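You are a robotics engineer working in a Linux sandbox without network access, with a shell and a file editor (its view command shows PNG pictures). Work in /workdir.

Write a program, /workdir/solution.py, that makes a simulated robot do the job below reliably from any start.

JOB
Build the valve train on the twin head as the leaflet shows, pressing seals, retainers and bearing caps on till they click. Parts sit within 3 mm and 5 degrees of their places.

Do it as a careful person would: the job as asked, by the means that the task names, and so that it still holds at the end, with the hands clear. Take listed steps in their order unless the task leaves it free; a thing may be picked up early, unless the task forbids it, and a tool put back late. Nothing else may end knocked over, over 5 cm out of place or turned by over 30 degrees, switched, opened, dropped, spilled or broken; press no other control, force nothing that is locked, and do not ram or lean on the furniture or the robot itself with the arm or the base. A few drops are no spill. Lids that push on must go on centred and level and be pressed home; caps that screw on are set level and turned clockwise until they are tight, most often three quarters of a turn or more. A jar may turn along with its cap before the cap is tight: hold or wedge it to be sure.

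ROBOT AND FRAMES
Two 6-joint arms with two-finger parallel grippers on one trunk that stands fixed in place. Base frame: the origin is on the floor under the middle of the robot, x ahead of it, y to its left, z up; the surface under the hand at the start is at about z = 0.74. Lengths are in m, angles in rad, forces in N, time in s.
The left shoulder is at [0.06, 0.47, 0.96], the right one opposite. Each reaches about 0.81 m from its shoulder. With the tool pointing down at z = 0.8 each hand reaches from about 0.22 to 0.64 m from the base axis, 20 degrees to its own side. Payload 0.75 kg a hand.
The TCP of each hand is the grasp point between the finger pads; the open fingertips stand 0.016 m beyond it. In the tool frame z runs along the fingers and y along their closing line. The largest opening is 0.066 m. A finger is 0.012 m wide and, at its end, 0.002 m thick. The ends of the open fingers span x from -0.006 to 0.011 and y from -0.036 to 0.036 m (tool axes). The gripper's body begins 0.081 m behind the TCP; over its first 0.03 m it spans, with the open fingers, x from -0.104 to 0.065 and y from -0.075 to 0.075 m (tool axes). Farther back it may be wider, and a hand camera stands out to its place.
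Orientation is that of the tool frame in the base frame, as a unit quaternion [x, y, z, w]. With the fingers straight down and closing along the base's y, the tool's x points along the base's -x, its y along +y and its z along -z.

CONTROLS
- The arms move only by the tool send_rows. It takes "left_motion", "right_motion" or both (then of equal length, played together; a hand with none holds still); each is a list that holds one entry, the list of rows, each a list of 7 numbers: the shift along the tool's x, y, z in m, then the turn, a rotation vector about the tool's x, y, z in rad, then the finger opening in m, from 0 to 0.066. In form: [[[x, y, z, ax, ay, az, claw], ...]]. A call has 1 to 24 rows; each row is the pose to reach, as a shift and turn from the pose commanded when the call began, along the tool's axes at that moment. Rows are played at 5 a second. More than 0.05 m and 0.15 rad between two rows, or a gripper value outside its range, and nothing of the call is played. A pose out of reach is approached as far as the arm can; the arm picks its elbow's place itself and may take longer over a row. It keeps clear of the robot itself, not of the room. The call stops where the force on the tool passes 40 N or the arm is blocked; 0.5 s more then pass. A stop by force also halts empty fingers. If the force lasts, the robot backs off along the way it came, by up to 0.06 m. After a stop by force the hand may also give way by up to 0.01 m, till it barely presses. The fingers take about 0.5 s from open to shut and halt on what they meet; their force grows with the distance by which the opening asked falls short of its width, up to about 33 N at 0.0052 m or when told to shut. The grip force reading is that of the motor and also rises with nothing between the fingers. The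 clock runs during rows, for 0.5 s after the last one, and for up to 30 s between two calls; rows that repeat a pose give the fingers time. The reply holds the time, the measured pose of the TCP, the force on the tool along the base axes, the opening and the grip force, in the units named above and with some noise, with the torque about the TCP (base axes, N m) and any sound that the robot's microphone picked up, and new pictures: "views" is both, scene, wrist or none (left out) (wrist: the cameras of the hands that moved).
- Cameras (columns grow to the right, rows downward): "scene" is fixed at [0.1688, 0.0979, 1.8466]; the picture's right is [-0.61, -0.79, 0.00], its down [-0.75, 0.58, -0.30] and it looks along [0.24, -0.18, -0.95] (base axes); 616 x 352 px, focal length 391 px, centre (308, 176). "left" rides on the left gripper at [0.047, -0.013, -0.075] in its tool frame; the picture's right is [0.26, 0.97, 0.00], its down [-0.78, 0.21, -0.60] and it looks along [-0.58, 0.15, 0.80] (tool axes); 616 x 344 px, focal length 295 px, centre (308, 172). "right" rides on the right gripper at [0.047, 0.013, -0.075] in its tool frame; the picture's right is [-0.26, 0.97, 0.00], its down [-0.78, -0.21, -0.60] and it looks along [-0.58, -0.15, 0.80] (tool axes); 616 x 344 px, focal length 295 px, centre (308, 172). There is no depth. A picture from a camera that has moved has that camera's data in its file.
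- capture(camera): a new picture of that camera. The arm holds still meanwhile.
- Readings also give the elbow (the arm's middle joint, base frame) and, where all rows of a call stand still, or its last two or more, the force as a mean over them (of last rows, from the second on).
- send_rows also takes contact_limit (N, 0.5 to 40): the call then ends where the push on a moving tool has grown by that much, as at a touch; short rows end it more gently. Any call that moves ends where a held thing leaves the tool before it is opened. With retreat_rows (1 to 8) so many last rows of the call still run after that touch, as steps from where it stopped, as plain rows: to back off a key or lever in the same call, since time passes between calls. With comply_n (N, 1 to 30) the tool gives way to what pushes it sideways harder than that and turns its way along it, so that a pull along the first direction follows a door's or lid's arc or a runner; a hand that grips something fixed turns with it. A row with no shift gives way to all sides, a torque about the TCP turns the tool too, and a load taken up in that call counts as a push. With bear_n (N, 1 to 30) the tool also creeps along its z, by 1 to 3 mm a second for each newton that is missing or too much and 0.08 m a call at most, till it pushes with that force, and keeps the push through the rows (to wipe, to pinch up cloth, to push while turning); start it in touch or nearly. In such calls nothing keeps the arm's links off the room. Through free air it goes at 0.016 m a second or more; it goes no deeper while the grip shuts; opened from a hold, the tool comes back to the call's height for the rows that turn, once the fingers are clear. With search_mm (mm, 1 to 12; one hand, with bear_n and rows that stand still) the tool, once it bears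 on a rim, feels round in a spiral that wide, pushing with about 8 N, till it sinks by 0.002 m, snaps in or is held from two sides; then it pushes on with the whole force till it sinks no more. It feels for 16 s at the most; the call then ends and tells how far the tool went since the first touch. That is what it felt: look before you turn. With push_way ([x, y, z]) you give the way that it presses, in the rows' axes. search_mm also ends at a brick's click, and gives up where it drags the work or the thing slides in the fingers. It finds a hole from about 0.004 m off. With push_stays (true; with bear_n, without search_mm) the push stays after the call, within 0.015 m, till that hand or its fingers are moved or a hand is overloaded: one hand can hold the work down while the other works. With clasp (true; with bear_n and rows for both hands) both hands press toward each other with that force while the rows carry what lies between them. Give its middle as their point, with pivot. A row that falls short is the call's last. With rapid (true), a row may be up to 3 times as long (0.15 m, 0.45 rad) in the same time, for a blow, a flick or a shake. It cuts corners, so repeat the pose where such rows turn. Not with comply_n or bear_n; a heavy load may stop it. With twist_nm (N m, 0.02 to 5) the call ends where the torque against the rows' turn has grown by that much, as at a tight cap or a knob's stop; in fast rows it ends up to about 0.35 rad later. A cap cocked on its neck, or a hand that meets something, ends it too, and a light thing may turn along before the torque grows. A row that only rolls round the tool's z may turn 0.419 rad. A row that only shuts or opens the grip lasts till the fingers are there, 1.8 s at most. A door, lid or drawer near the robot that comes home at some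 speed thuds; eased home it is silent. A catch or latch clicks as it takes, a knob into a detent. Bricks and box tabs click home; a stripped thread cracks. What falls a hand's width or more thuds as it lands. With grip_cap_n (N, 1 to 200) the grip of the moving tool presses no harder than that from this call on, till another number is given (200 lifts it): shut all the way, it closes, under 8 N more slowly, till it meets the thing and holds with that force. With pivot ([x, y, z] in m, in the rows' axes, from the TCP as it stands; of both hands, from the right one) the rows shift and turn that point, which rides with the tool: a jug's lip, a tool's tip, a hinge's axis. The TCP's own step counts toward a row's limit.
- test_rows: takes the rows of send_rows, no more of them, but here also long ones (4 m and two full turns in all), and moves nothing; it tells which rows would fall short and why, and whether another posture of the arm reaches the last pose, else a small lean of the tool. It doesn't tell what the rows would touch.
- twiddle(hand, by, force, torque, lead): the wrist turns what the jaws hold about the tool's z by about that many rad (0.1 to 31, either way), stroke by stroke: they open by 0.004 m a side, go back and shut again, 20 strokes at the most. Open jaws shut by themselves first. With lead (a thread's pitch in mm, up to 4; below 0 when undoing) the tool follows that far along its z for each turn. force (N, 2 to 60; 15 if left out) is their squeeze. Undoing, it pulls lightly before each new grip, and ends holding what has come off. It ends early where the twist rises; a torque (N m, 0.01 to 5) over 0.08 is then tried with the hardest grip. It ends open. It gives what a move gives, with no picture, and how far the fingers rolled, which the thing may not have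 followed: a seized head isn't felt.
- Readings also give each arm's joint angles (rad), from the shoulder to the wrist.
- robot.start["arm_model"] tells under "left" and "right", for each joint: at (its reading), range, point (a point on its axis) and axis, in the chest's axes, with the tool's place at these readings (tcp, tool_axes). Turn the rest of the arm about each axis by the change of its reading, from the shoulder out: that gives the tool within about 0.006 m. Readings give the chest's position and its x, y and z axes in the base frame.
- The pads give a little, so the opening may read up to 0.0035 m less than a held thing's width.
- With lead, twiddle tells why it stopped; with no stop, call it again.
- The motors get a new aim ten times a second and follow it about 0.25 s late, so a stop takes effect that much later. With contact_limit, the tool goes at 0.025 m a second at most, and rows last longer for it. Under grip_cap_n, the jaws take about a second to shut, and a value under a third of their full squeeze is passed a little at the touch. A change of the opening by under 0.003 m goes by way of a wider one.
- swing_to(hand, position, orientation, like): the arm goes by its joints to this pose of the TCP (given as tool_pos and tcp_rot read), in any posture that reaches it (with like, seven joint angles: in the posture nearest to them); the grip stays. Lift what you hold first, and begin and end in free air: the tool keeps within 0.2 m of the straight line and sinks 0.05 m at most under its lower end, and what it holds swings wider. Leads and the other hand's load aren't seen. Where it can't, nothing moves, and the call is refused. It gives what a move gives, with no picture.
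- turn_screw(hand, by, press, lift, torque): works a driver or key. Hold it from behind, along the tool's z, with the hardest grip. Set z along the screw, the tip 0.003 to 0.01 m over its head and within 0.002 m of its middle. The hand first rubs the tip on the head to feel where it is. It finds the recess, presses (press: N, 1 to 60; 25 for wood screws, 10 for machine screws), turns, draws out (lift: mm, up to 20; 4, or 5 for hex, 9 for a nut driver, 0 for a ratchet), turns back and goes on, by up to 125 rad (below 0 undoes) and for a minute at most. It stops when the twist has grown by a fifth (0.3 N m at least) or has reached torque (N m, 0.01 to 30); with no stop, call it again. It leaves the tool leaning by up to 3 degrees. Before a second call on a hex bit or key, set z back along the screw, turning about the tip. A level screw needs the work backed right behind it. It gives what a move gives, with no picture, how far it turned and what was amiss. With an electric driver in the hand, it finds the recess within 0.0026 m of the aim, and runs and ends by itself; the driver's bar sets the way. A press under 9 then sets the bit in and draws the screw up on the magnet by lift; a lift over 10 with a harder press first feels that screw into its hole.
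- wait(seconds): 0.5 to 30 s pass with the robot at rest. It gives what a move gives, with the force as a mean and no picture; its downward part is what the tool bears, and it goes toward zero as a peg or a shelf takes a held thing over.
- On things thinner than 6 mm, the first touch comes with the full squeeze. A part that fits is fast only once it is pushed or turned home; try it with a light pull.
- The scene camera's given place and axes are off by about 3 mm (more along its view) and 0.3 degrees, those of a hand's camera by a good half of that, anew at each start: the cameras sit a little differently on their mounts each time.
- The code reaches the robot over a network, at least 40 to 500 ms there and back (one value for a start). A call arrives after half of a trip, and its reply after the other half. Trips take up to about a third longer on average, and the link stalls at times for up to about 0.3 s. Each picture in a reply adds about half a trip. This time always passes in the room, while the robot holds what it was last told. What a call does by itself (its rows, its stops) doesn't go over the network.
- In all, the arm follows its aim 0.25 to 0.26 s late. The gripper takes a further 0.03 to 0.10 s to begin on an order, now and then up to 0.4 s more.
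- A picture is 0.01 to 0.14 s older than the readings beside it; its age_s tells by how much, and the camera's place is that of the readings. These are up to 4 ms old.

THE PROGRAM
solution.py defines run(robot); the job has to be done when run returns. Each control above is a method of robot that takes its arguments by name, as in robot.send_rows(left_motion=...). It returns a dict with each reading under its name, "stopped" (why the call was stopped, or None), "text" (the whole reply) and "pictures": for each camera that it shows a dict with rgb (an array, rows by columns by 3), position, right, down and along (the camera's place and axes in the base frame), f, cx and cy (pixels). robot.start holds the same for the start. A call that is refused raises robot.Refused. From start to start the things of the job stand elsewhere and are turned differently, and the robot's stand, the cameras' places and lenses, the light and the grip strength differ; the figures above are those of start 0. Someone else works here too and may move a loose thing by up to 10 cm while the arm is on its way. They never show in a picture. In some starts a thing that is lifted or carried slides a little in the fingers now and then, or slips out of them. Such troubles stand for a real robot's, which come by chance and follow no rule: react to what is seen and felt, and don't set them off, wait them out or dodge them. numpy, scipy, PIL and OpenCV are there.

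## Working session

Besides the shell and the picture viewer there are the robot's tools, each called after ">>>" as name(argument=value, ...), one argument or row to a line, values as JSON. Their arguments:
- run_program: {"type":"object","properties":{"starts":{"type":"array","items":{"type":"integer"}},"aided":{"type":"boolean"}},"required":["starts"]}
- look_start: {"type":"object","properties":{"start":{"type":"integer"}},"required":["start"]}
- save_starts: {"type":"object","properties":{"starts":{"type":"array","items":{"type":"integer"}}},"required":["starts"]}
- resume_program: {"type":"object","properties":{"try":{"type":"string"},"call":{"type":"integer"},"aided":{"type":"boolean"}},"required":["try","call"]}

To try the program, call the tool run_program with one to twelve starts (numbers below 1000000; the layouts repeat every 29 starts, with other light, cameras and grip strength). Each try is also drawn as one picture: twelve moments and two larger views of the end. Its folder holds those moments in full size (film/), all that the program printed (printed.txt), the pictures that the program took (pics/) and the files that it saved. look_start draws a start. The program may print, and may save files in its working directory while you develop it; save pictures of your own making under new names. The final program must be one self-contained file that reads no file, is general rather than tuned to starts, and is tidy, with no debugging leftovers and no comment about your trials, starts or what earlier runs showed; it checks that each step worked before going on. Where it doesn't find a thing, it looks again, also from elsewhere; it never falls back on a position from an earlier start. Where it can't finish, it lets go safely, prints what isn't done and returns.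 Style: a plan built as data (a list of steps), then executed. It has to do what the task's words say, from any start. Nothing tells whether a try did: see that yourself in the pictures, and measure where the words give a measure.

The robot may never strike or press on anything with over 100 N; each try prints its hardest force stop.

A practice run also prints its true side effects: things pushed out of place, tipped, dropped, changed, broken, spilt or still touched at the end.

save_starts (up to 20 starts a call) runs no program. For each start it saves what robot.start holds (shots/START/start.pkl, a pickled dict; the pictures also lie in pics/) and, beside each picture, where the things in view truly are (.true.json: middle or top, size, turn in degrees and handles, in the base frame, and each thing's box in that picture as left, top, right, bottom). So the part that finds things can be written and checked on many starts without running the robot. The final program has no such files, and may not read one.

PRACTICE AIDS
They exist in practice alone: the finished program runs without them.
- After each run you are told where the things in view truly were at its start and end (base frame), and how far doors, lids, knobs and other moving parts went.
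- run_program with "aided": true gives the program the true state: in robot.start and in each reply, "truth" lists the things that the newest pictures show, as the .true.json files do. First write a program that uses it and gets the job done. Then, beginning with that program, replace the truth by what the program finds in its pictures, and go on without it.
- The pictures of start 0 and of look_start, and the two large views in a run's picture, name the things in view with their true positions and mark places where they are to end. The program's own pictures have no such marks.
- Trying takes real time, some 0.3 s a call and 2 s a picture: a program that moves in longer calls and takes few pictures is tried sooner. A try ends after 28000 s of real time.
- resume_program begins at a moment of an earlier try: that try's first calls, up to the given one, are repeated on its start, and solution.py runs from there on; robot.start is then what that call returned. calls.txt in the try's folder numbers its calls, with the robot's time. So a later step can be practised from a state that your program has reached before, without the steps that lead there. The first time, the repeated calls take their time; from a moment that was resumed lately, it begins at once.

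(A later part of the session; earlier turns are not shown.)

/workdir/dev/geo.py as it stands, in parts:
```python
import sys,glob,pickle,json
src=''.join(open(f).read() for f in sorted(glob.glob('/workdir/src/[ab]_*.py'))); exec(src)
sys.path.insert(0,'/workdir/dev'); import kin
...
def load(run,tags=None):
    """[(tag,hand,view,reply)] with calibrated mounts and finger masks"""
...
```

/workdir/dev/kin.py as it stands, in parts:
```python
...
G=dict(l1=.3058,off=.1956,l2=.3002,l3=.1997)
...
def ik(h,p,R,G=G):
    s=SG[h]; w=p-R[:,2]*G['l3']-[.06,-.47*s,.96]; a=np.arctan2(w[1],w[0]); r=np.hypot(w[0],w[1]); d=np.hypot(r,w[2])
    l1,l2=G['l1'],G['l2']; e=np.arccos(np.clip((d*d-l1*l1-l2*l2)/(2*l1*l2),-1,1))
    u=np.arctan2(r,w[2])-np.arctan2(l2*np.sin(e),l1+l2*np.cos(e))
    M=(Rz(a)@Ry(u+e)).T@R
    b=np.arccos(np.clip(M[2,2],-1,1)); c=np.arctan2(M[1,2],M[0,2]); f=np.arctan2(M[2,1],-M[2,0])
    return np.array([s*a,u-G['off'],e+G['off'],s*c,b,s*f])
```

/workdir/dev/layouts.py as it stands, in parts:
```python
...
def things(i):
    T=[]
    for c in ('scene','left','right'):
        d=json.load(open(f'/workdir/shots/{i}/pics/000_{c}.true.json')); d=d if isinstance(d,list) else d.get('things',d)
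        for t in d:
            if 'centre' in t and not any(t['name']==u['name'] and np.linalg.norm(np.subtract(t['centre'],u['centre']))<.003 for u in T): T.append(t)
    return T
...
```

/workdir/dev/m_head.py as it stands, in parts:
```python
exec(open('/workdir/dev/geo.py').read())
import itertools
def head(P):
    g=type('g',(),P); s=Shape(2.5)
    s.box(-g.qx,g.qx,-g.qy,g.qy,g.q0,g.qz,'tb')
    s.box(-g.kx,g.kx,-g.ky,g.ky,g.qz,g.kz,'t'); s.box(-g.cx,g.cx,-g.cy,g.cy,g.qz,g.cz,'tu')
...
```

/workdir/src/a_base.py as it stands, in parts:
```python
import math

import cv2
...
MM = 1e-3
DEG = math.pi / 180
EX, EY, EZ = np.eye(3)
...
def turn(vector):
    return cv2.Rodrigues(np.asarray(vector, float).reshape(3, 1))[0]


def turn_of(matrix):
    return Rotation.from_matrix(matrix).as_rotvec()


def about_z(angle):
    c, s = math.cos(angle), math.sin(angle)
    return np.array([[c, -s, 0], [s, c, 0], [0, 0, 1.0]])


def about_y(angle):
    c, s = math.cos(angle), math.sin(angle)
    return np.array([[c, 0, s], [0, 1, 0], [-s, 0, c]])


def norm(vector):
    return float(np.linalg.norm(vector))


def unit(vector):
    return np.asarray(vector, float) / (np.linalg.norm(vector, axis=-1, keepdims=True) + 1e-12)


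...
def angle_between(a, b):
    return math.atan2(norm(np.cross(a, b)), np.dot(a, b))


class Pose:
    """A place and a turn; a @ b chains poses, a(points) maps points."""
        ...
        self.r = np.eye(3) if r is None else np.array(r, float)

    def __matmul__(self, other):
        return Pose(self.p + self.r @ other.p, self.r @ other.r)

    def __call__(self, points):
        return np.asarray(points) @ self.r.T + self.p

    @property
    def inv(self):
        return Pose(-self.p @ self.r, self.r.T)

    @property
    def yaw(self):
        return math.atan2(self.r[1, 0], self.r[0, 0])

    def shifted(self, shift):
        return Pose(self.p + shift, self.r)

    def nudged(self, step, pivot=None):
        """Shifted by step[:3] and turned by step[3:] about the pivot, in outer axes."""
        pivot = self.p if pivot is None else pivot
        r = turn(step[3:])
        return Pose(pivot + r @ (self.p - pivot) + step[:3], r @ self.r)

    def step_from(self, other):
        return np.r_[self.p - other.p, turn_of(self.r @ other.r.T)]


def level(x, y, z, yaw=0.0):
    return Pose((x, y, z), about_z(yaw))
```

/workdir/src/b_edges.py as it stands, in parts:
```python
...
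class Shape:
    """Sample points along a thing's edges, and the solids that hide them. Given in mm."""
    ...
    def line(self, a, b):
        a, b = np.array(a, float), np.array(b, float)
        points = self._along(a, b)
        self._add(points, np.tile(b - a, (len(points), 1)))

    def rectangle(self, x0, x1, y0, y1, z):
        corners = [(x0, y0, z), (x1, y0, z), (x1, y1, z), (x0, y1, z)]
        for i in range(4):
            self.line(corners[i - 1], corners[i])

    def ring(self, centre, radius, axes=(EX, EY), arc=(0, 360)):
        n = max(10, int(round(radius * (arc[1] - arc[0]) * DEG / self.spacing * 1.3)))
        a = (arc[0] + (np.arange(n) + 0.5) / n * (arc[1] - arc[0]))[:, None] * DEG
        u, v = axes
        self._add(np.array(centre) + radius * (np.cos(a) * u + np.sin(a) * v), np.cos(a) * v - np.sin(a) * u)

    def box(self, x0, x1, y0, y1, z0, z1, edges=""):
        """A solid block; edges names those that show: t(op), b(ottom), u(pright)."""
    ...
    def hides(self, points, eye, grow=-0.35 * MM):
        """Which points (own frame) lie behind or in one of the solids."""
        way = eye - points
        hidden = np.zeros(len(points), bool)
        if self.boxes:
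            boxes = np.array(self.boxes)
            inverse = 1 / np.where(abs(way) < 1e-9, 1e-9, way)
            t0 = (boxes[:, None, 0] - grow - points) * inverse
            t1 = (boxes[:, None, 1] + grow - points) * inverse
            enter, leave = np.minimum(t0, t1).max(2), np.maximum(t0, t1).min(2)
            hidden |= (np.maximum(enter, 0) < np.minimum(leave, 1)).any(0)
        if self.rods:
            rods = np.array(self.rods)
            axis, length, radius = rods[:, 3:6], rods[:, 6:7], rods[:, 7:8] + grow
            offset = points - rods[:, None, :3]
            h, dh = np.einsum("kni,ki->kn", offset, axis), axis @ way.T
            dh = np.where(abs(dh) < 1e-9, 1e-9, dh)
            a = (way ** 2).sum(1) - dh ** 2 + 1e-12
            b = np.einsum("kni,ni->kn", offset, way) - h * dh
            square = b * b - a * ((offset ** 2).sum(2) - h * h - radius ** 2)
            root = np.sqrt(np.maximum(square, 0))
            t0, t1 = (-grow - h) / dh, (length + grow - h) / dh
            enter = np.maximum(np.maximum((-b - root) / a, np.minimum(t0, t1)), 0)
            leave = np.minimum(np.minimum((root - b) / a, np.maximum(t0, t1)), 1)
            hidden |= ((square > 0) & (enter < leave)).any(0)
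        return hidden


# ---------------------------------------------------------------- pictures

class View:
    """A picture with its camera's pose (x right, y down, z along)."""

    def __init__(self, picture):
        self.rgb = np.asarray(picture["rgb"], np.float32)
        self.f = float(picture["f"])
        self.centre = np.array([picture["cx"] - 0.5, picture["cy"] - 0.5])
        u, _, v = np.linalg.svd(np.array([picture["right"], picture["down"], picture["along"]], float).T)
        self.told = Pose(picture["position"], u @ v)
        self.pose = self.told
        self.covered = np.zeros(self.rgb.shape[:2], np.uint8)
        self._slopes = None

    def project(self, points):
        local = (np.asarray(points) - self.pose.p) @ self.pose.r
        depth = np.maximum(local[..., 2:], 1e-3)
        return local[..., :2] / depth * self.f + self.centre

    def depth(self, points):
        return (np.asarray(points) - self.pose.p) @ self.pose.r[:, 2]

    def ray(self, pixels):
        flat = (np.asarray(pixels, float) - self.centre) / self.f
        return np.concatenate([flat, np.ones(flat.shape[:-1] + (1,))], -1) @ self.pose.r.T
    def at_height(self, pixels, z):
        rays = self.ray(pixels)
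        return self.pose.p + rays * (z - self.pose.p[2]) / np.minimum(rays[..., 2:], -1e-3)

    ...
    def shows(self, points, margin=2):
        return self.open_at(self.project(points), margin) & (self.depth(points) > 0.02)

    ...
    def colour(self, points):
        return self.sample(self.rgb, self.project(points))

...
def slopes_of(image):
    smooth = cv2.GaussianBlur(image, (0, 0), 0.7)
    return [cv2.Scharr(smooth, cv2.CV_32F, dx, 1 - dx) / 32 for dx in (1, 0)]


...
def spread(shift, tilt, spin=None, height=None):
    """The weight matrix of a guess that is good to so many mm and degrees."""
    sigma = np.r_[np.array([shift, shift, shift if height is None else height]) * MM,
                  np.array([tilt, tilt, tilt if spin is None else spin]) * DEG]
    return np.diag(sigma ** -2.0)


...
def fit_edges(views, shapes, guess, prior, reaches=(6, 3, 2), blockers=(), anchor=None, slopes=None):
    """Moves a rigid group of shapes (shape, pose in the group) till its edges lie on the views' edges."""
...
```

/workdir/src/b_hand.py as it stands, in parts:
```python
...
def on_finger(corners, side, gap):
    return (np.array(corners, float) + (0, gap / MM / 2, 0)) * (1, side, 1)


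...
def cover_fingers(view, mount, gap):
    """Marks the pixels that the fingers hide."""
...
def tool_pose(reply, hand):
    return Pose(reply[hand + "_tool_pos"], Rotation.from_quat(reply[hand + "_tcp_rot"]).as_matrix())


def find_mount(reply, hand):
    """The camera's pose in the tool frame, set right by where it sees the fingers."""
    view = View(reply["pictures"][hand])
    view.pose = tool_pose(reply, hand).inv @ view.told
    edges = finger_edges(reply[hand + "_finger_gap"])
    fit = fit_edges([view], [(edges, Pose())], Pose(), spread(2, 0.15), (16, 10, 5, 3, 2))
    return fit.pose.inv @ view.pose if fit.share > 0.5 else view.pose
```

```bash
cd /workdir; cat > dev/fric.py <<'EOF'
exec(open('/workdir/dev/geo.py').read())
np.set_printoptions(precision=1)
for run in ['006_start11','006_start6','006_start9','006_start23','007_start0']:
  L=pickle.load(open(f'/workdir/runs/{run}/log.pkl','rb'))
  for h in HANDS:
    D=[];prev=None
    for t,r,c in L:
        if h+'_tool_pos' not in r: continue
        T=tool_pose(r,h); q=kin.ik(h,T.p,T.r); qc=kin.ik(h,*c[h])
        if prev is not None: D.append((q-qc,qc-prev,q))
        prev=qc
    e,d,q=(np.array(a) for a in zip(*D)); out=[]
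    for j in range(6):
        k=abs(d[:,j])>(.06 if j==1 else .03)
        g=[0*q[:,0],np.sin(q[:,1]+.1956)*.5+.5*np.sin(q[:,1]+q[:,2])-.8,np.sin(q[:,1]+q[:,2])-1,0*q[:,0],np.sin(q[:,1]+q[:,2]+q[:,4]),0*q[:,0]][j]
        A=np.c_[np.ones(k.sum()),-np.sign(d[k,j]),g[k]]; x=np.linalg.lstsq(A,e[k,j]*1e3,rcond=1e-3)[0] if k.sum()>3 else np.zeros(3)
        out.append(f"{x[0]:4.0f} f{x[1]:4.1f} g{x[2]:3.0f} ({np.std(A@x-e[k,j]*1e3):.1f})")
    print(run[9:].rjust(2),h[0],'|'.join(out))
EOF
python dev/fric.py 2>/dev/null
```

```text
11 l    3 f 0.5 g  0 (3.5)|  10 f10.4 g 17 (5.0)|  -2 f10.7 g-29 (8.7)|   0 f 0.0 g  0 (nan)|  12 f 5.4 g  7 (6.2)|  -5 f 4.0 g  0 (4.1)
11 r    1 f 2.1 g  0 (4.3)|  12 f10.9 g 33 (5.6)| -11 f11.0 g-95 (3.9)|   0 f 0.0 g  0 (nan)|  18 f 5.5 g  4 (5.1)|  -4 f 5.1 g  0 (3.9)
 6 l    1 f 0.4 g  0 (2.2)|  13 f10.8 g 20 (3.3)|  -8 f 8.3 g-78 (4.6)|   0 f 0.0 g  0 (nan)|  15 f 4.5 g  2 (3.4)|  -3 f 1.8 g  0 (2.5)
 6 r    1 f 0.5 g  0 (3.2)|  15 f11.4 g 26 (4.3)| -10 f 7.8 g-66 (4.9)|   0 f 0.0 g  0 (nan)|  15 f 2.8 g 11 (3.2)|  -4 f 3.9 g  0 (0.9)
 9 l    1 f-0.4 g  0 (4.3)|  12 f13.3 g 32 (5.8)|   0 f10.1 g 15 (7.2)|   0 f 0.0 g  0 (nan)|  10 f 6.1 g  3 (4.9)|  -3 f 3.2 g  0 (6.6)
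 9 r    2 f 0.6 g  0 (4.1)|  15 f10.8 g 42 (4.6)| -17 f 8.7 g-147 (7.5)|   0 f 0.0 g  0 (nan)|  23 f 4.5 g 14 (5.0)|  -4 f 3.6 g  0 (3.0)
23 l    2 f 1.4 g  0 (3.0)|  14 f 9.7 g 25 (3.7)| -13 f 7.7 g-118 (3.9)|   0 f 0.0 g  0 (nan)|  18 f 0.3 g 19 (2.3)|  -4 f 3.7 g  0 (2.4)
23 r   -1 f 1.0 g  0 (4.6)|  14 f10.2 g 26 (4.6)| -12 f 8.1 g-106 (3.8)|   0 f 0.0 g  0 (nan)|  17 f 2.0 g  3 (3.2)|  -8 f 4.5 g  0 (2.2)
 0 l   -1 f 0.0 g  0 (1.1)|   5 f10.5 g 11 (1.9)|  -2 f10.7 g 22 (2.2)|   0 f 0.0 g  0 (14.6)|  14 f 2.9 g -3 (4.2)|  -1 f 9.9 g  0 (11.5)
 0 r    0 f 1.9 g  0 (3.5)|  15 f12.4 g 35 (4.1)| -13 f 8.0 g-48 (4.1)|   2 f 2.0 g  0 (3.0)|  18 f 2.7 g  7 (2.3)|  -3 f 5.9 g  0 (4.4)
```

```bash
cd /workdir; cat > dev/fric2.py <<'EOF'
exec(open('/workdir/dev/geo.py').read())
np.set_printoptions(precision=0,linewidth=220)
for run in ['006_start11','006_start6']:
  L=pickle.load(open(f'/workdir/runs/{run}/log.pkl','rb'))
  for h in HANDS[1:]:
   for j in range(5):
    D=[]
    for t,r,c in L:
        if t==f'j{j}':
            T=tool_pose(r,h); D.append((kin.ik(h,T.p,T.r)[j]*1e3,kin.ik(h,*c[h])[j]*1e3))
    D=np.array(D); D-=D[0,1]
    if run=='006_start11': print(j,'cmd',' '.join(f'{a:4.0f}' for a in D[:,1]))
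    print(j,'q  ',' '.join(f'{a:4.0f}' for a in D[:,0]))
EOF
python dev/fric2.py; python -c "import matplotlib; print(matplotlib.__version__)"
```

```text
0 cmd    0    2    4    6    8   10    8    6    4    2    0   -2   -4   -6   -8  -10   -8   -6   -4   -2
0 q      1    1    1    2    5    5    5    5    5    3    1   -0   -3   -4   -5   -6   -6   -6   -6   -5
1 cmd    0    8   16   24   32   40   32   24   16    8    0   -8  -16  -24  -32  -40  -32  -24  -16   -8
1 q     17   16   18   26   34   39   40   40   38   40   33   25   13   14    3   -5   -9   -9   -9   -7
2 cmd    0    8   16   24   32   40   32   24   16    8    0   -8  -16  -24  -32  -40  -32  -24  -16   -8
2 q    -13  -10    2   12   27   30   30   17    9    3  -12  -16  -25  -39  -42  -49  -45  -44  -42  -23Traceback (most recent call last):
  File "/workdir/dev/fric2.py", line 11, in <module>
    D=np.array(D); D-=D[0,1]
                      ~^^^^^
IndexError: too many indices for array: array is 1-dimensional, but 2 were indexed
Traceback (most recent call last):
  File "<string>", line 1, in <module>
    import matplotlib; print(matplotlib.__version__)
    ^^^^^^^^^^^^^^^^^
ModuleNotFoundError: No module named 'matplotlib'
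```

```bash
cd /workdir; python - <<'EOF'
s=open('src/b_edges.py').read()
s=s.replace('''        return hidden


# ---''','''        return hidden

    def distance(self, points):
        """How far each point (own frame) lies outside the solids."""
        nearest = np.full(len(points), np.inf)
        for low, high in self.boxes:
            nearest = np.minimum(nearest, outside(np.maximum(low - points, points - high)))
        for rod in self.rods:
            offset = points - rod[:3]
            h = offset @ rod[3:6]
            aside = np.sqrt(np.maximum((offset ** 2).sum(1) - h * h, 0))
            nearest = np.minimum(nearest, outside(np.c_[aside - rod[7], np.maximum(-h, h - rod[6])]))
        return nearest

    @cached_property
    def bounds(self):
        corners = [corner for box in self.boxes for corner in box]
        for rod in self.rods:
            width = rod[7] * np.sqrt(np.maximum(1 - rod[3:6] ** 2, 0))
            corners += [end + side * width for end in (rod[:3], rod[:3] + rod[6] * rod[3:6]) for side in (1, -1)]
        return np.min(corners, 0), np.max(corners, 0)


def outside(excess):
    return np.sqrt((np.maximum(excess, 0) ** 2).sum(1)) + np.minimum(excess.max(1), 0)


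# ---''')
s=s.replace('''        self.covered = np.zeros(self.rgb.shape[:2], np.uint8)
        self._slopes = None
''','''        self.covered = np.zeros(self.rgb.shape[:2], np.uint8)
        self.mat = MAT_COLOUR
''')
s=s.replace('''    @property
    def slopes(self):
        if self._slopes is None:
            self._slopes = slopes_of(self.rgb)
        return self._slopes
''','''    def balance(self, usual):
        """Takes the mat's colour as the measure of the light; the usual one where little mat shows."""
        pixels = self.rgb[::4, ::4][self.covered[::4, ::4] == 0] + 1
        red, green, blue = pixels.T
        matlike = (blue > 1.28 * red) & (blue < 2.2 * red) & (blue > 1.08 * green) & (blue < 1.5 * green) & (green > 60)
        self.mat = np.median(pixels[matlike], 0) if matlike.sum() > 500 else usual

    @cached_property
    def tone(self):
        """The picture with the mat in its nominal colour."""
        return cv2.GaussianBlur(self.rgb, (0, 0), 0.6) * (MAT_COLOUR / self.mat).astype(np.float32)

    @cached_property
    def slopes(self):
        return slopes_of(self.rgb)
''')
s=s.replace('''class View:''','''MAT_COLOUR = np.array([100.0, 130.0, 165.0])


class View:''')
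open('src/b_edges.py','w').write(s)
s=open('src/a_base.py').read()
s=s.replace('import math\n','import itertools\nimport math\nfrom functools import cached_property\n')
open('src/a_base.py','w').write(s)
EOF
cat > src/c_things.py <<'EOF'


# ---------------------------------------------------------------- the things of the job (sizes in mm)

TABLE = 0.74
BOARD = 6 * MM
STEMS = (-63, -21, 21, 63)
STEM_TIP = 106.5
DOWEL_TOP = 90.7
HOUSING_FOOT = 81.5
TOWER_TOP = 42.2


def head_shape():
    """Its x points to the sprocket's end, and z up from the table."""
    shape = Shape(2.5)
    shape.box(-134.7, 134.7, -59.6, 59.6, 0.2, 12, "tb")
    shape.box(-112.9, 112.9, -41.9, 41.9, 12, 58.2, "tu")
    shape.box(-110, 110, -39.25, 39.25, 12, 62, "t")
    shape.rectangle(59.7, 110.2, -56.8, -47.1, 12)
    for end in (1, -1):
        shape.box(end * 86.4, end * 109.4, -25.3, 25.3, 62, 81.4, "tu")
        shape.rod((end * 98, 0, 81.4), (end * 98, 0, DOWEL_TOP - 2), 3.7, "sa")
        shape.ring((end * 98, 0, DOWEL_TOP), 2.5)
        for side in (1, -1):
            shape.ring((end * 126, side * 51, 12.2), 5.5)
    shape.spacing = 1.5
    for x in STEMS:
        shape.rod((x, 0, 73.5), (x, 0, STEM_TIP), 2.65, "sb")
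        shape.rod((x, 0, 63.3), (x, 0, 73.5), 4.5, "sab")
        shape.rod((x, 0, 62), (x, 0, 63.3), 9, "b")
    return shape


def seal_shape():
    shape = Shape(0.8)
    shape.rod((0, 0, 0.3), (0, 0, 9), 7, "sa")
    shape.rod((0, 0, 9.3), (0, 0, 13), 6.2, "sab")
    shape.ring((0, 0, 13), 3)
    return shape


def spring_shape():
    shape = Shape(1.5)
    shape.rod((0, 0, 0.8), (0, 0, 35.2), 11.8, "sab")
    return shape


def retainer_shape():
    shape = Shape(1.0)
    shape.rod((0, 0, 3.2), (0, 0, 11), 12, "sab")
    shape.rod((0, 0, 0), (0, 0, 3.2), 8, "")
    shape.ring((0, 0, 11), 5.2)
    return shape


def tappet_shape():
    shape = Shape(1.2)
    shape.rod((0, 0, 0.3), (0, 0, 23), 14.9, "sa")
    shape.rod((0, 0, 23), (0, 0, 24), 14.4, "b")
    return shape


def housing_shape():
    shape = Shape(2.0)
    shape.box(-110.5, 110.5, -25.4, 25.4, 0, 21, "tbu")
    for x in STEMS:
        shape.ring((x, 0, 21), 15.75)
    for end in (1, -1):
        shape.box(end * 88.5, end * 107.5, -25.4, 25.4, 21, 32)
        for side in (1, -1):
            shape.box(end * 88.5, end * 107.5, side * 10.1, side * 25.4, 21, TOWER_TOP, "t")
            shape.rod((end * 98.2, side * 18, TOWER_TOP), (end * 98.2, side * 18, 48.5), 2.5, "sb")
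            for x in (88.5, 107.5):
                shape.line((end * x, side * 25.4, 21), (end * x, side * 25.4, TOWER_TOP))
    return shape


def camshaft_shape():
    """Its x runs along the shaft to the sprocket, from midway between the journals."""
    shape = Shape(1.5)

    def piece(x0, x1, radius, edges):
        shape.rod((x0, 0, 0), (x1, 0, 0), radius, edges)

    breaks = [-83.8] + [x + side * 6 for x in STEMS for side in (-1, 1)] + [83.8]
    for x0, x1 in zip(breaks[::2], breaks[1::2]):
        piece(x0, x1, 7.6, "sab")
    for x in STEMS:
        piece(x - 6, x + 6, 12, "")
    for end in (1, -1):
        piece(end * 84, end * 86, 12.2, "a")
        piece(end * 86, end * 108.2, 9.8, "sb")
    piece(108.2, 115, 7.6, "s")
    piece(115, 120.5, 20, "sab")
    return shape


def cap_shape():
    """Its x runs along the camshaft."""
    shape = Shape(1.2)
    shape.box(-9.3, 9.3, -25.2, 25.2, 0.5, 18, "tu")
    for side in (1, -1):
        shape.ring((0, side * 18, 18), 3.2)
        shape.ring((side * 9.3, 0, -0.5), 10.2, (EY, EZ), (10, 170))
        shape.line((-9.3, side * 25.2, 0.5), (9.3, side * 25.2, 0.5))
        for end in (1, -1):
            shape.line((end * 9.3, side * 10, 0.5), (end * 9.3, side * 25.2, 0.5))
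    return shape


class Kind:
    """A kind of part: its shape, where the fingers take it, and its seats on the head."""

    def __init__(self, name, shape, widths, hold, seats, entry, click=0):
        self.name, self.shape, self.click = name, shape, click
        self.round = not isinstance(widths, dict)
        self.widths = widths
        self.hold = np.array(hold) * MM
        self.seats = [Pose(np.array(seat) * MM) for seat in seats]
        self.entry = (entry - seats[0][2]) * MM
        low, high = shape.bounds
        self.middle = (low + high) / 2
        self.size = high - low

    def width(self, azimuth):
        """How wide it is for fingers that lean toward this azimuth of its own frame."""
        return MM * (self.widths if self.round else self.widths[round(azimuth / DEG) % 360])


def on_stems(z):
    return [(x, 0, z) for x in STEMS]


HEAD = head_shape()
AXLE = HOUSING_FOOT + TOWER_TOP
SEAL = Kind("stem seal", seal_shape(), 14, (0, 0, 7), on_stems(64.5), STEM_TIP, click=20)
SPRING = Kind("valve spring", spring_shape(), 24, (0, 0, 26), on_stems(62), STEM_TIP)
RETAINER = Kind("spring retainer", retainer_shape(), 24, (0, 0, 8.5), on_stems(95), STEM_TIP, click=20)
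HOUSING = Kind("cam housing", housing_shape(), {0: 52, 180: 52}, (0, 0, 9), [(0, 0, HOUSING_FOOT)], STEM_TIP)
TAPPET = Kind("tappet", tappet_shape(), 30, (0, 0, 18), on_stems(85), HOUSING_FOOT + 21)
CAMSHAFT = Kind("camshaft", camshaft_shape(), {0: 15, 180: 15}, (5, 0, 0), [(0, 0, AXLE)], AXLE + 14)
CAP = Kind("bearing cap", cap_shape(), {0: 52, 90: 20, 180: 52, 270: 20}, (0, 0, 9),
           [(end * 98.2, 0, AXLE) for end in (1, -1)], AXLE + 7, click=20)
KINDS = (SEAL, SPRING, RETAINER, HOUSING, TAPPET, CAMSHAFT, CAP)


class Part:
    """A loose part, where it was last seen."""

    def __init__(self, kind, pose, score=1.0):
        self.kind, self.pose, self.score = kind, pose, score
        self.failures = 0

    @property
    def middle(self):
        return self.pose(self.kind.middle)

    @property
    def lean(self):
        return angle_between(self.pose.r[:, 2], EZ)
EOF
cat > src/d_arm.py <<'EOF'


# ---------------------------------------------------------------- the arms

UPPER_ARM, ELBOW_OFFSET, FOREARM, WRIST = 0.3058, 0.1956, 0.3002, 0.1997
SHOULDERS = {"left": np.array([0.06, 0.47, 0.96]), "right": np.array([0.06, -0.47, 0.96])}
DOWN = np.diag([-1.0, 1, -1])
LOWEST = np.array([-2.9, -1.7, 0.40, -2.3, 0.22, -2.95])
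HIGHEST = np.array([2.9, 1.19, 3.0, 2.3, 2.12, 2.95])
# A joint rests SAG beyond its aim on average, and trails it by FRICTION either way.
SAG = np.array([0, 14, -10, 0, 16, -3]) * 1e-3
FRICTION = np.array([3, 13, 6, 2, 4, 2]) * 1e-3
# How far off the readings may be: joint zeros, bending under weight, the shoulder's place, the camera's aim.
ERROR_SPREAD = np.r_[np.array([1.5, 0.6, 0.8, 3, 2.5, 2.5, 0.5, 0.5, 0.5]) * DEG, [1.0 * MM] * 3, [0.15 * DEG] * 3]


def forward(hand, q):
    """The tool's pose for the angles of waist, shoulder, elbow, forearm roll, wrist and tool roll."""
    waist = about_z(q[0])
    forearm = waist @ about_y(q[1] + q[2])
    tool = forearm @ about_z(q[3]) @ about_y(q[4]) @ about_z(q[5])
    elbow = SHOULDERS[hand] + UPPER_ARM * (waist @ about_y(q[1] + ELBOW_OFFSET))[:, 2]
    return Pose(elbow + FOREARM * forearm[:, 2] + WRIST * tool[:, 2], tool)


def inverse(hand, pose):
    x, y, z = pose.p - WRIST * pose.r[:, 2] - SHOULDERS[hand]
    waist, out = math.atan2(y, x), math.hypot(x, y)
    bend = math.acos(max(-1, min(1, (out ** 2 + z ** 2 - UPPER_ARM ** 2 - FOREARM ** 2) / (2 * UPPER_ARM * FOREARM))))
    upper = math.atan2(out, z) - math.atan2(FOREARM * math.sin(bend), UPPER_ARM + FOREARM * math.cos(bend))
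    m = (about_z(waist) @ about_y(upper + bend)).T @ pose.r
    return np.array([waist, upper - ELBOW_OFFSET, bend + ELBOW_OFFSET, math.atan2(m[1, 2], m[0, 2]),
                     math.acos(max(-1, min(1, m[2, 2]))), math.atan2(m[2, 1], -m[2, 0])])


def joint_errors(q, errors):
    upper, fore = math.sin(q[1] + ELBOW_OFFSET), math.sin(q[1] + q[2])
    loads = np.array([0, (upper + fore) / 2 - 0.8, fore - 0.9, 0, math.sin(q[1] + q[2] + q[4] * math.cos(q[3])), 0])
    return errors[:6] + loads * errors[[6, 6, 7, 7, 8, 8]]


def true_pose(hand, q, errors):
    pose = forward(hand, q + joint_errors(q, errors))
    return Pose(pose.p + errors[9:12], pose.r @ turn(errors[12:]))


def leaning(azimuth, tilt):
    """The tool's turn when it points down and its tips lean out toward the azimuth."""
    return about_z(azimuth) @ about_y(-tilt) @ DOWN


class Arm:
    """One arm: what it reads, what it was last told, and how its readings err."""

    def __init__(self, robot, hand):
        self.robot, self.hand = robot, hand
        self.errors = np.zeros(len(ERROR_SPREAD))
        self.mount = find_mount(robot.start, hand)
        self.mat = MAT_COLOUR
        self.claw = OPEN
        self.play = np.zeros(6)
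        self.read(robot.start)
        self.aim = self.q - SAG

    def read(self, reply):
        self.reply = reply
        self.q = inverse(self.hand, tool_pose(reply, self.hand))
        self.gap = reply[self.hand + "_finger_gap"]

    @property
    def pose(self):
        return self.pose_at(self.q)

    def pose_at(self, q):
        return true_pose(self.hand, q, self.errors)

    def joints_for(self, pose):
        q = inverse(self.hand, Pose(pose.p - self.errors[9:12], pose.r @ turn(-self.errors[12:])))
        return q - joint_errors(q - self.errors[:6], self.errors)

    def view(self):
        """The hand camera's picture in the last reply."""
        view = View(self.reply["pictures"][self.hand])
        view.arm, view.q, view.pose = self, self.q, self.pose @ self.mount
        cover_fingers(view, self.mount, self.gap)
        view.balance(self.mat)
        self.mat = view.mat
        return view

    def aims_for(self, path):
        """The aims that lead the joints along the path in spite of their friction."""
        aims, play, last = [self.aim], self.play, self.q
        for q in path:
            play = np.clip(play + 6 * (q - last), -FRICTION, FRICTION)
            aim, before, last = self.aim + q - self.q + play - self.play, aims[-1], q
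            step = forward(self.hand, aim).step_from(forward(self.hand, before))
            pieces = math.ceil(max(norm(step[:3]) / 0.047, norm(step[3:]) / 0.14, 0.1))
            aims += [before + (aim - before) * (i + 1) / pieces for i in range(pieces)]
        return aims[1:]

    def rows_for(self, aims):
        back = forward(self.hand, self.aim).inv
        steps = [back @ forward(self.hand, aim) for aim in aims]
        return [[[*step.p.tolist(), *turn_of(step.r).tolist(), float(self.claw)] for step in steps]]

    def played(self, aim, reply, free=True):
        """Books a call's outcome. Where the robot chose its own way, its aim is guessed from the readings."""
        before = self.q
        self.read(reply)
        if free and not reply["stopped"] and "out of reach" not in reply["text"]:
            self.play = np.clip(self.play + (aim - self.aim) - (self.q - before), -FRICTION, FRICTION)
            self.aim = aim
        else:
            self.play = np.zeros(6)
            self.aim = self.q - SAG

    def run(self, path, rest=0, look=False, **options):
        """Plays a path of joint angles, then rests so many rows. Returns why it stopped, if it did."""
        aims = self.aims_for(path)
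        aims += (aims[-1:] or [self.aim]) * rest
        for first in range(0, len(aims), 24):
            chunk = aims[first:first + 24]
            views = {"views": "wrist"} if look and first + 24 >= len(aims) else {}
            reply = self.robot.send_rows(**{self.hand + "_motion": self.rows_for(chunk)}, **views, **options)
            self.played(chunk[-1], reply, free="bear_n" not in options and "comply_n" not in options)
            if reply["stopped"]:
                return reply["stopped"]
        return None

    def look(self):
        if self.hand not in (self.reply.get("pictures") or {}):
            self.run([], rest=1, look=True)
        return self.view()

    def grip(self, claw, **options):
        self.claw = min(max(claw, 0), OPEN)
        return self.run([], rest=2, **options)

    def straight(self, goal, step=0.025, start=None):
        """Joint angles along the straight way to the goal."""
        start = start or self.pose
        way = goal.step_from(start)
        count = math.ceil(max(norm(way[:3]) / step, norm(way[3:]) / 0.1, 0.1))
        return [self.joints_for(start.nudged(way * (i + 1) / count)) for i in range(count)]

    def sweep(self, start, end):
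        """Joint angles evenly from start to end, as few as the rows allow."""
        places = [forward(self.hand, start + (end - start) * i / 6) for i in range(7)]
        steps = [b.step_from(a) for a, b in zip(places, places[1:])]
        count = math.ceil(6 * max(max(norm(s[:3]) / 0.042, norm(s[3:]) / 0.13, 0.01) for s in steps))
        return [start + (end - start) * (i + 1) / count for i in range(count)]

    def miss(self, goal, point):
        """How far a point of the tool is from where the goal has it."""
        return goal(point) - self.pose(point)

    def settle(self, goal, point, aside, height, tries=4):
        """Corrects till a point of the tool is that near its goal sideways and in height."""
        for _ in range(tries):
            miss = self.miss(goal, point)
            if norm(miss[:2]) < aside and abs(miss[2]) < height:
                return True
            if self.run([self.joints_for(goal)]):
                break
        return False
EOF
python - <<'EOF'
import sys; sys.path.insert(0,'/workdir/dev')
from layouts import things
import json,glob
for i in range(29):
    for c in ('scene','right'):
        d=json.load(open(f'/workdir/shots/{i}/pics/000_{c}.true.json')); d=d if isinstance(d,list) else d.get('things',d)
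        t=[t for t in d if 'leaf' in t['name'] or 'sheet' in t['name']]
        if t: print(i,{k:v for k,v in t[0].items() if k in('centre','yaw','middle','top')},end='; '); break
print(set(t['name'] for i in range(29) for t in things(i)))
EOF
```

```text
{'blue valve spring', 'stem seal', 'cam housing', 'spring retainer', 'bearing cap', 'camshaft', 'kitting board', 'bucket tappet'}
```

```bash
cd /workdir; sed -i "s#\[ab\]_\*.py#[a-f]_*.py#" dev/geo.py; cat > dev/survey.py <<'EOF'
exec(open('/workdir/dev/geo.py').read())
r=pickle.load(open('/workdir/shots/0/start.pkl','rb')); M=find_mount(r,'left'); v=View(r['pictures']['left']); cover_fingers(v,M,.066)
gx,gy=np.meshgrid(np.arange(.2,.73,.02),np.arange(-.09,.64,.02),indexing='ij'); G=np.c_[gx.ravel(),gy.ravel(),.75+0*gx.ravel()]
heads=[level(x,y,.74,-90*DEG) for x,y in((.47,-.1),(.42,0),(.47,0),(.43,.1))]
HP=[h(np.array([(x,y,z) for x in(-110,-63,-21,21,63,110) for y,z in((0,90),(-58,12),(39,62))])*MM) for h in heads]
C=[]
for x in np.arange(.2,.58,.05):
 for y in np.arange(.15,.62,.05):
  for z in (.98,1.04):
   for az in range(-135,91,15):
    for t in (-25,-12,0):
     T=Pose((x,y,z),leaning(az*DEG,t*DEG)); q=inverse('left',T)
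     if (q<LOWEST+[0,0,.2,.9,.3,.6]).any() or (q>HIGHEST-[0,0,.25,.9,.05,.6]).any(): continue
     if T(np.array([(-108,0,-120),(60,0,-90),(0,75,-90),(0,-75,-90),(0,0,-200)])*MM)[:,1].min()<.075: continue
     v.pose=T@M; d=G-v.pose.p; D=np.linalg.norm(d,axis=1); c=-d[:,2]/D
     s=v.shows(G,14)&v.shows(G+[.012,.012,0],8)&v.shows(G-[.012,.012,0],8)
     w=s*np.clip((.56-D)/.16,0,1)*np.clip((c-.55)/.2,0,1)
     hid=np.array([HEAD.hides(h.inv(G),h.inv(v.pose.p),0)&(HEAD.distance(h.inv(G))>.012) for h in heads[1:3]]).any(0) if 0 else 0
     behind=(G[:,0]>.5)&(G[:,1]<.2); w=w*np.where(behind,np.clip((1-d[:,0]/-d[:,2])/.5,0,1),1)
     hs=np.array([v.shows(p,6).mean()*np.clip((.62-norm(p.mean(0)-v.pose.p))/.2,0,1) for p in HP])
     C.append(((x,y,z,az,t),q,w,hs))
W=np.array([c[2] for c in C]); H=np.array([c[3] for c in C]); Q=np.array([c[1] for c in C]); print(len(C))
f=lambda s:(1-np.exp(-1.3*s))
def best(S):
    b=W[S].sum(0); hb=H[S].sum(0)
    sc=f(W+b).mean(1)+.25*(1-np.exp(-.6*((H>.55)*H+((H[S]>.55)*H[S]).sum(0)))).mean(1); return int(sc.argmax())
S=[]
for i in range(7): S.append(best(S))
for it in range(3):
    for i in range(7): S[i]=best(S[:i]+S[i+1:])
o=min(itertools.permutations(S),key=lambda p:sum(abs(Q[a]-Q[b]).max() for a,b in zip(p,p[1:]))+abs(Q[p[0]]-[-.88,.17,1.33,0,1.66,-.88]).max())
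for i in o: print(np.round(C[i][0],2),Q[i],H[i])
b=W[S].sum(0).reshape(gx.shape)
for row in b[::-2]: print(''.join(str(min(9,int(a*2))) for a in row[::-1]))
EOF
time python dev/survey.py
```

```text
6474
[  0.5    0.4    1.04  45.   -25.  ] [-0.02  0.52  0.95 -0.34  1.96 -0.89] [0. 0. 0. 0.]
[  0.45   0.4    1.04   0.   -25.  ] [-0.15  0.43  1.09 -0.07  2.05 -0.16] [0.   0.   0.03 0.2 ]
[  0.25   0.45   0.98 -75.   -25.  ] [-0.45 -0.35  2.27  0.33  1.52  0.8 ] [0. 0. 0. 0.]
[  0.4    0.25   0.98 -75.     0.  ] [-0.57  0.18  1.61  0.    1.35  0.73] [0.7 1.  1.  1. ]
[  0.5    0.2    0.98 -90.     0.  ] [-0.55  0.59  0.97  0.    1.58  1.02] [0.92 0.72 0.89 0.61]
[   0.45    0.2     0.98 -120.    -12.  ] [-0.69  0.44  1.24  0.21  1.5   1.38] [0.74 0.94 1.   1.  ]
[   0.5     0.2     0.98 -135.    -12.  ] [-0.63  0.55  1.05  0.21  1.51  1.72] [0.63 0.94 0.89 0.94]
0111122222111111111222001111111100000
1112222223311122222133222422222121000
1222223333331333331153335533324111000
1233333333333133322332466666222211100
1133443333344443323324667755322221110
2224453344444444444246888888577764321
2333553444444445353466888888877776543
1333353444444665315466799998887776532
3333333334466666465755798866665565432
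3333333135555544642332266644443344321
1333355553333224424411226664333322111
1103333333332223224221122555333221110
0000223333322222244221112354222111000
0000022222222222223221111222201100000
real	0m11.719s
user	0m7.371s
sys	0m1.233s
```

```bash
cd /workdir; cat > src/e_space.py <<'EOF'


# ---------------------------------------------------------------- room for the hand, and ways to grip

PAD = np.array([3.5 * MM, 0, TIP - 4 * MM])


def finger_points():
    """Points on a finger's skin, y counted outward from its half of the opening."""
    points = []
    for back in (0, 3, 6, 10, 14, 19, 25, 32, 40, 50, 62, 74):
        far, near = -1.4 - 0.36 * back, 8.35 + 0.2 * back + min(max(back - 45, 0) * 0.6, 9)
        inner, outer = 0.1 * back, min(2 + 0.44 * back, 30)
        points += [(x, y, 16.3 - back) for x in np.linspace(far, near, 3 + back // 20) for y in (inner, outer)]
    return np.array(points)


FINGER = finger_points()
# The gripper's body, camera and wrist as balls: x, y, z and radius in the tool frame.
BODY = MM * np.array([(0, y, -96, 22) for y in (-56, -28, 0, 28, 56)] + [(54, y, -88, 15) for y in (-13, 13)]
                     + [(32, 0, -100, 18), (-45, 0, -114, 25), (-84, 0, -122, 27), (0, 0, -135, 38), (0, 0, -185, 40)])
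NO_WAY = math.inf


def both_fingers(gap):
    return np.vstack([on_finger(FINGER, side, gap) for side in (1, -1)]) * MM


def clearance(points, radii, bodies):
    """The least room between the bodies and each set of balls (sets, balls, 3)."""
    flat = points.reshape(-1, 3)
    room = np.full(len(flat), 0.06)
    radii = np.broadcast_to(radii, points.shape[:2]).ravel()
    for shape, pose in bodies:
        local, (low, high) = pose.inv(flat), shape.bounds
        near = np.maximum(low - local, local - high).max(1) < radii + 0.03
        if near.any():
            room[near] = np.minimum(room[near], shape.distance(local[near]) - radii[near])
    return room.reshape(points.shape[:2]).min(1)


def body_room(tools, bodies):
    balls = np.array([tool(BODY[:, :3]) for tool in tools])
    return np.minimum(clearance(balls, BODY[:, 3], bodies), (balls[..., 2] - BODY[:, 3]).min(1) - TABLE - 3 * MM)


def finger_room(tools, gap, bodies):
    fingers = both_fingers(gap)
    points = np.array([tool(fingers) for tool in tools])
    return np.minimum(clearance(points, 0, bodies), 3 * (points[..., 2].min(1) - TABLE) + 10 * MM)


def crowding(room, least, ample):
    """A cost that is nothing with ample room and endless with less than the least."""
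    return np.where(room < least, NO_WAY, 3 * np.clip((ample - room) / (ample - least), 0, 1) ** 2)


def strain(arm, tool):
    """How awkward a pose is for the arm."""
    q = arm.joints_for(tool)
    if (q < LOWEST).any() or (q > HIGHEST).any():
        return NO_WAY
    excess = np.array([(0.85 - q[2]) / 0.3, (0.6 - q[4]) / 0.3, (q[2] - 2.4) / 0.3, (q[4] - 1.85) / 0.25,
                       (abs(q[3]) - 1) / 0.8, (abs(q[5]) - 2.2) / 0.6])
    return (np.maximum(excess, 0) ** 2).sum() + 0.3 * abs(q[3]) + 0.15 * abs(q[5])


def reach_costs(arm, tools, gap, bodies, rise=0.05):
    """What it costs to have the tool at each pose, and to come down to it from so far above."""
    costs = np.array([strain(arm, tool) for tool in tools])
    usable = [i for i in np.flatnonzero(costs < NO_WAY) if strain(arm, tools[i].shifted(rise * EZ)) < NO_WAY]
    result = np.full(len(tools), NO_WAY)
    if usable:
        chosen = [tools[i] for i in usable]
        result[usable] = (costs[usable] + crowding(finger_room(chosen, gap, bodies), 1 * MM, 7 * MM)
                          + crowding(body_room(chosen, bodies), 4 * MM, 20 * MM))
    return result


class Grip:
    """How a part is held: the fingers lean by tilt toward an azimuth of the part's frame."""

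    def __init__(self, kind, azimuth, tilt):
        self.kind, self.azimuth, self.tilt = kind, azimuth, tilt
        self.width = kind.width(azimuth)
        self.tool = Pose(kind.hold, leaning(azimuth, tilt)) @ Pose(-PAD)

    @property
    def opening(self):
        return min(self.width + 14 * MM, OPEN)

    @property
    def parting(self):
        return min(self.width + 6 * MM, OPEN)
EOF
cat > src/f_head.py <<'EOF'


# ---------------------------------------------------------------- finding the head, and how the arms err

def blobs(mask, least, most):
    count, labels, stats, centres = cv2.connectedComponentsWithStats(mask.astype(np.uint8))
    return [(centres[i], stats[i, 4]) for i in range(1, count) if least <= stats[i, 4] <= most]


def find_head(view):
    """Fits the head to a picture, starting from each pair of brass valve guides in it."""
    red, green, blue = np.moveaxis(view.tone, 2, 0)
    brass = (red - blue > 0.12 * (red + blue) + 6) & (red > green) & (view.covered == 0)
    height, pitch = 70 * MM, (STEMS[1] - STEMS[0]) * MM
    guides = [view.at_height(centre, TABLE + height) for centre, _ in blobs(brass, 3, 500)]
    guides = [guide for guide in guides if 0.25 < guide[0] < 0.68 and abs(guide[1]) < 0.45]
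    best, tried = Fit(Pose()), []
    for a, b in itertools.permutations(guides, 2):
        stretch = norm(b - a) / pitch
        if abs(stretch - 1) > 0.18 or b[1] > a[1] - pitch / 2:
            continue
        for offset in (-pitch, 0, pitch):
            middle = (a + b) / 2 + unit(b - a) * offset
            if all(norm(middle - other) > 15 * MM for other in tried):
                tried.append(middle)
                middle = view.pose.p + (middle - view.pose.p) / stretch
                guess = Pose(middle - height * EZ, about_z(math.atan2(b[1] - a[1], b[0] - a[0])))
                fit = fit_edges([view], [(HEAD, Pose())], guess, spread(15, 4), (10, 7, 5, 3, 2))
                best = max(best, fit, key=lambda f: f.share)
    return best


class Sighting:
    """The head's pose in the tool's frame, as fitted at one posture."""

    def __init__(self, view, fit):
        self.arm, self.q = view.arm, view.q
        self.head = (view.pose @ view.arm.mount.inv).inv @ fit.pose
        self.pivot = Pose((0, 0, 80 * MM))
        shift = np.eye(6)
        shift[:3, 3:] = -np.cross(np.eye(3), fit.pose.r @ self.pivot.p)
        doubt = 4 * shift @ np.linalg.inv(fit.weight + spread(30, 8)) @ shift.T + np.linalg.inv(spread(0.5, 0.2))
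        self.scale = np.linalg.cholesky(np.linalg.inv(doubt)).T

    def miss(self, errors, head):
        seen = true_pose(self.arm.hand, self.q, errors) @ self.head
        return self.scale @ (seen @ self.pivot).step_from(head @ self.pivot)


def calibrate(arms, sightings):
    """Sets the arms' errors so that all sightings agree on one level head, and returns that head."""
    count = len(ERROR_SPREAD)

    def unpack(x):
        head = level(x[0] * MM, x[1] * MM, TABLE, x[2] * DEG)
        return head, {arm: x[3 + i * count:][:count] * ERROR_SPREAD for i, arm in enumerate(arms)}

    def misses(x):
        head, errors = unpack(x)
        return np.concatenate([s.miss(errors[s.arm], head) for s in sightings] + [x[3:]])

    first = sightings[0].arm.pose_at(sightings[0].q) @ sightings[0].head
    start = np.concatenate([first.p[:2] / MM, [first.yaw / DEG]] + [arm.errors / ERROR_SPREAD for arm in arms])
    head, errors = unpack(least_squares(misses, start, loss="soft_l1", f_scale=2.5, max_nfev=20).x)
    for arm in arms:
        arm.errors = errors[arm]
    return head
EOF
cat > dev/x3.py <<'EOF'

import pickle,sys,time
class Spy:
    """dev only: logs every call"""
    def __init__(s,robot):
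        s.r=robot; s.start=robot.start; s.Refused=robot.Refused; s.log=[]; s.n=0; s.truth=[]; s.keep('start',{},robot.start); s.f=open('notes.txt','w')
    def keep(s,name,kw,r):
        q={k:v for k,v in r.items() if k!='pictures'}; q['pictures']={c:{k:v for k,v in p.items() if k!='rgb'} for c,p in (r.get('pictures') or {}).items()}
        s.log.append((name,kw,q)); s.t=r.get('time',0); s.truth+=[r['truth']] if r.get('truth') else []
    def __getattr__(s,name):
        def call(**kw):
            r=getattr(s.r,name)(**kw); s.n+=1; s.keep(name,kw,r)
            x=[l for l in r['text'].split('\n') if not l.startswith(('left_','right_','chest','time','taken')) and 'joints allow' not in l and l.strip()]
            if x or r.get('stopped'): s.note('  !',r.get('stopped'),' / '.join(x)[:400])
            return r
        return call
    def note(s,*a):
        with np.printoptions(precision=1,suppress=True,linewidth=200): print(f'[{s.n} {s.t:.0f}s]',*[round(float(x),2) if isinstance(x,(float,np.floating)) else x for x in a],file=s.f,flush=True)
    def save(s): pickle.dump(s.log,open('log.pkl','wb'))
U6=np.array([MM]*3+[DEG]*3)
EOF
cat > dev/exp1.py <<'EOF'

SURVEY=((.50,.40,1.04,45,-25),(.45,.40,1.04,0,-25),(.25,.45,.98,-75,-25),(.40,.25,.98,-75,0),(.50,.20,.98,-90,0),(.45,.20,.98,-120,-12),(.50,.20,.98,-135,-12))
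def together(arms,poses,look):
    aims=[a.aims_for(a.sweep(a.q,a.joints_for(p))) for a,p in zip(arms,poses)]
    n=max(map(len,aims))+1; aims=[(a+a[-1:]*n)[:n] for a in aims]
    for f in range(0,n,24):
        r=arms[0].robot.send_rows(**{a.hand+'_motion':a.rows_for(m[f:f+24]) for a,m in zip(arms,aims)},**({'views':'wrist'} if look and f+24>=n else {}))
        for a,m in zip(arms,aims): a.played(m[f:f+24][-1],r)
def mirrored(arm,x,y,z,az,t):
    k=1 if arm.hand=='left' else -1; return Pose((x,k*y,z),leaning(k*az*DEG,t*DEG))
def run(robot):
    R=Spy(robot)
    try:
        arms=[Arm(R,h) for h in HANDS]; V=[]
        for p in SURVEY:
            together(arms,[mirrored(a,*p) for a in arms],True); V+=[a.view() for a in arms]
        S=[]
        for v in V:
            f=find_head(v); R.note(v.arm.hand,f.share,f.count)
            if f.share>.55 and f.count>150: S.append(Sighting(v,f))
        head=calibrate(arms,S); print(len(S),head.p,head.yaw/DEG,np.std([s.miss(s.arm.errors,head) for s in S]))
    finally: R.save()
EOF
cat src/[a-f]_*.py dev/x3.py dev/exp1.py > solution.py; python -c "import solution"
```

```text
(no output)
```

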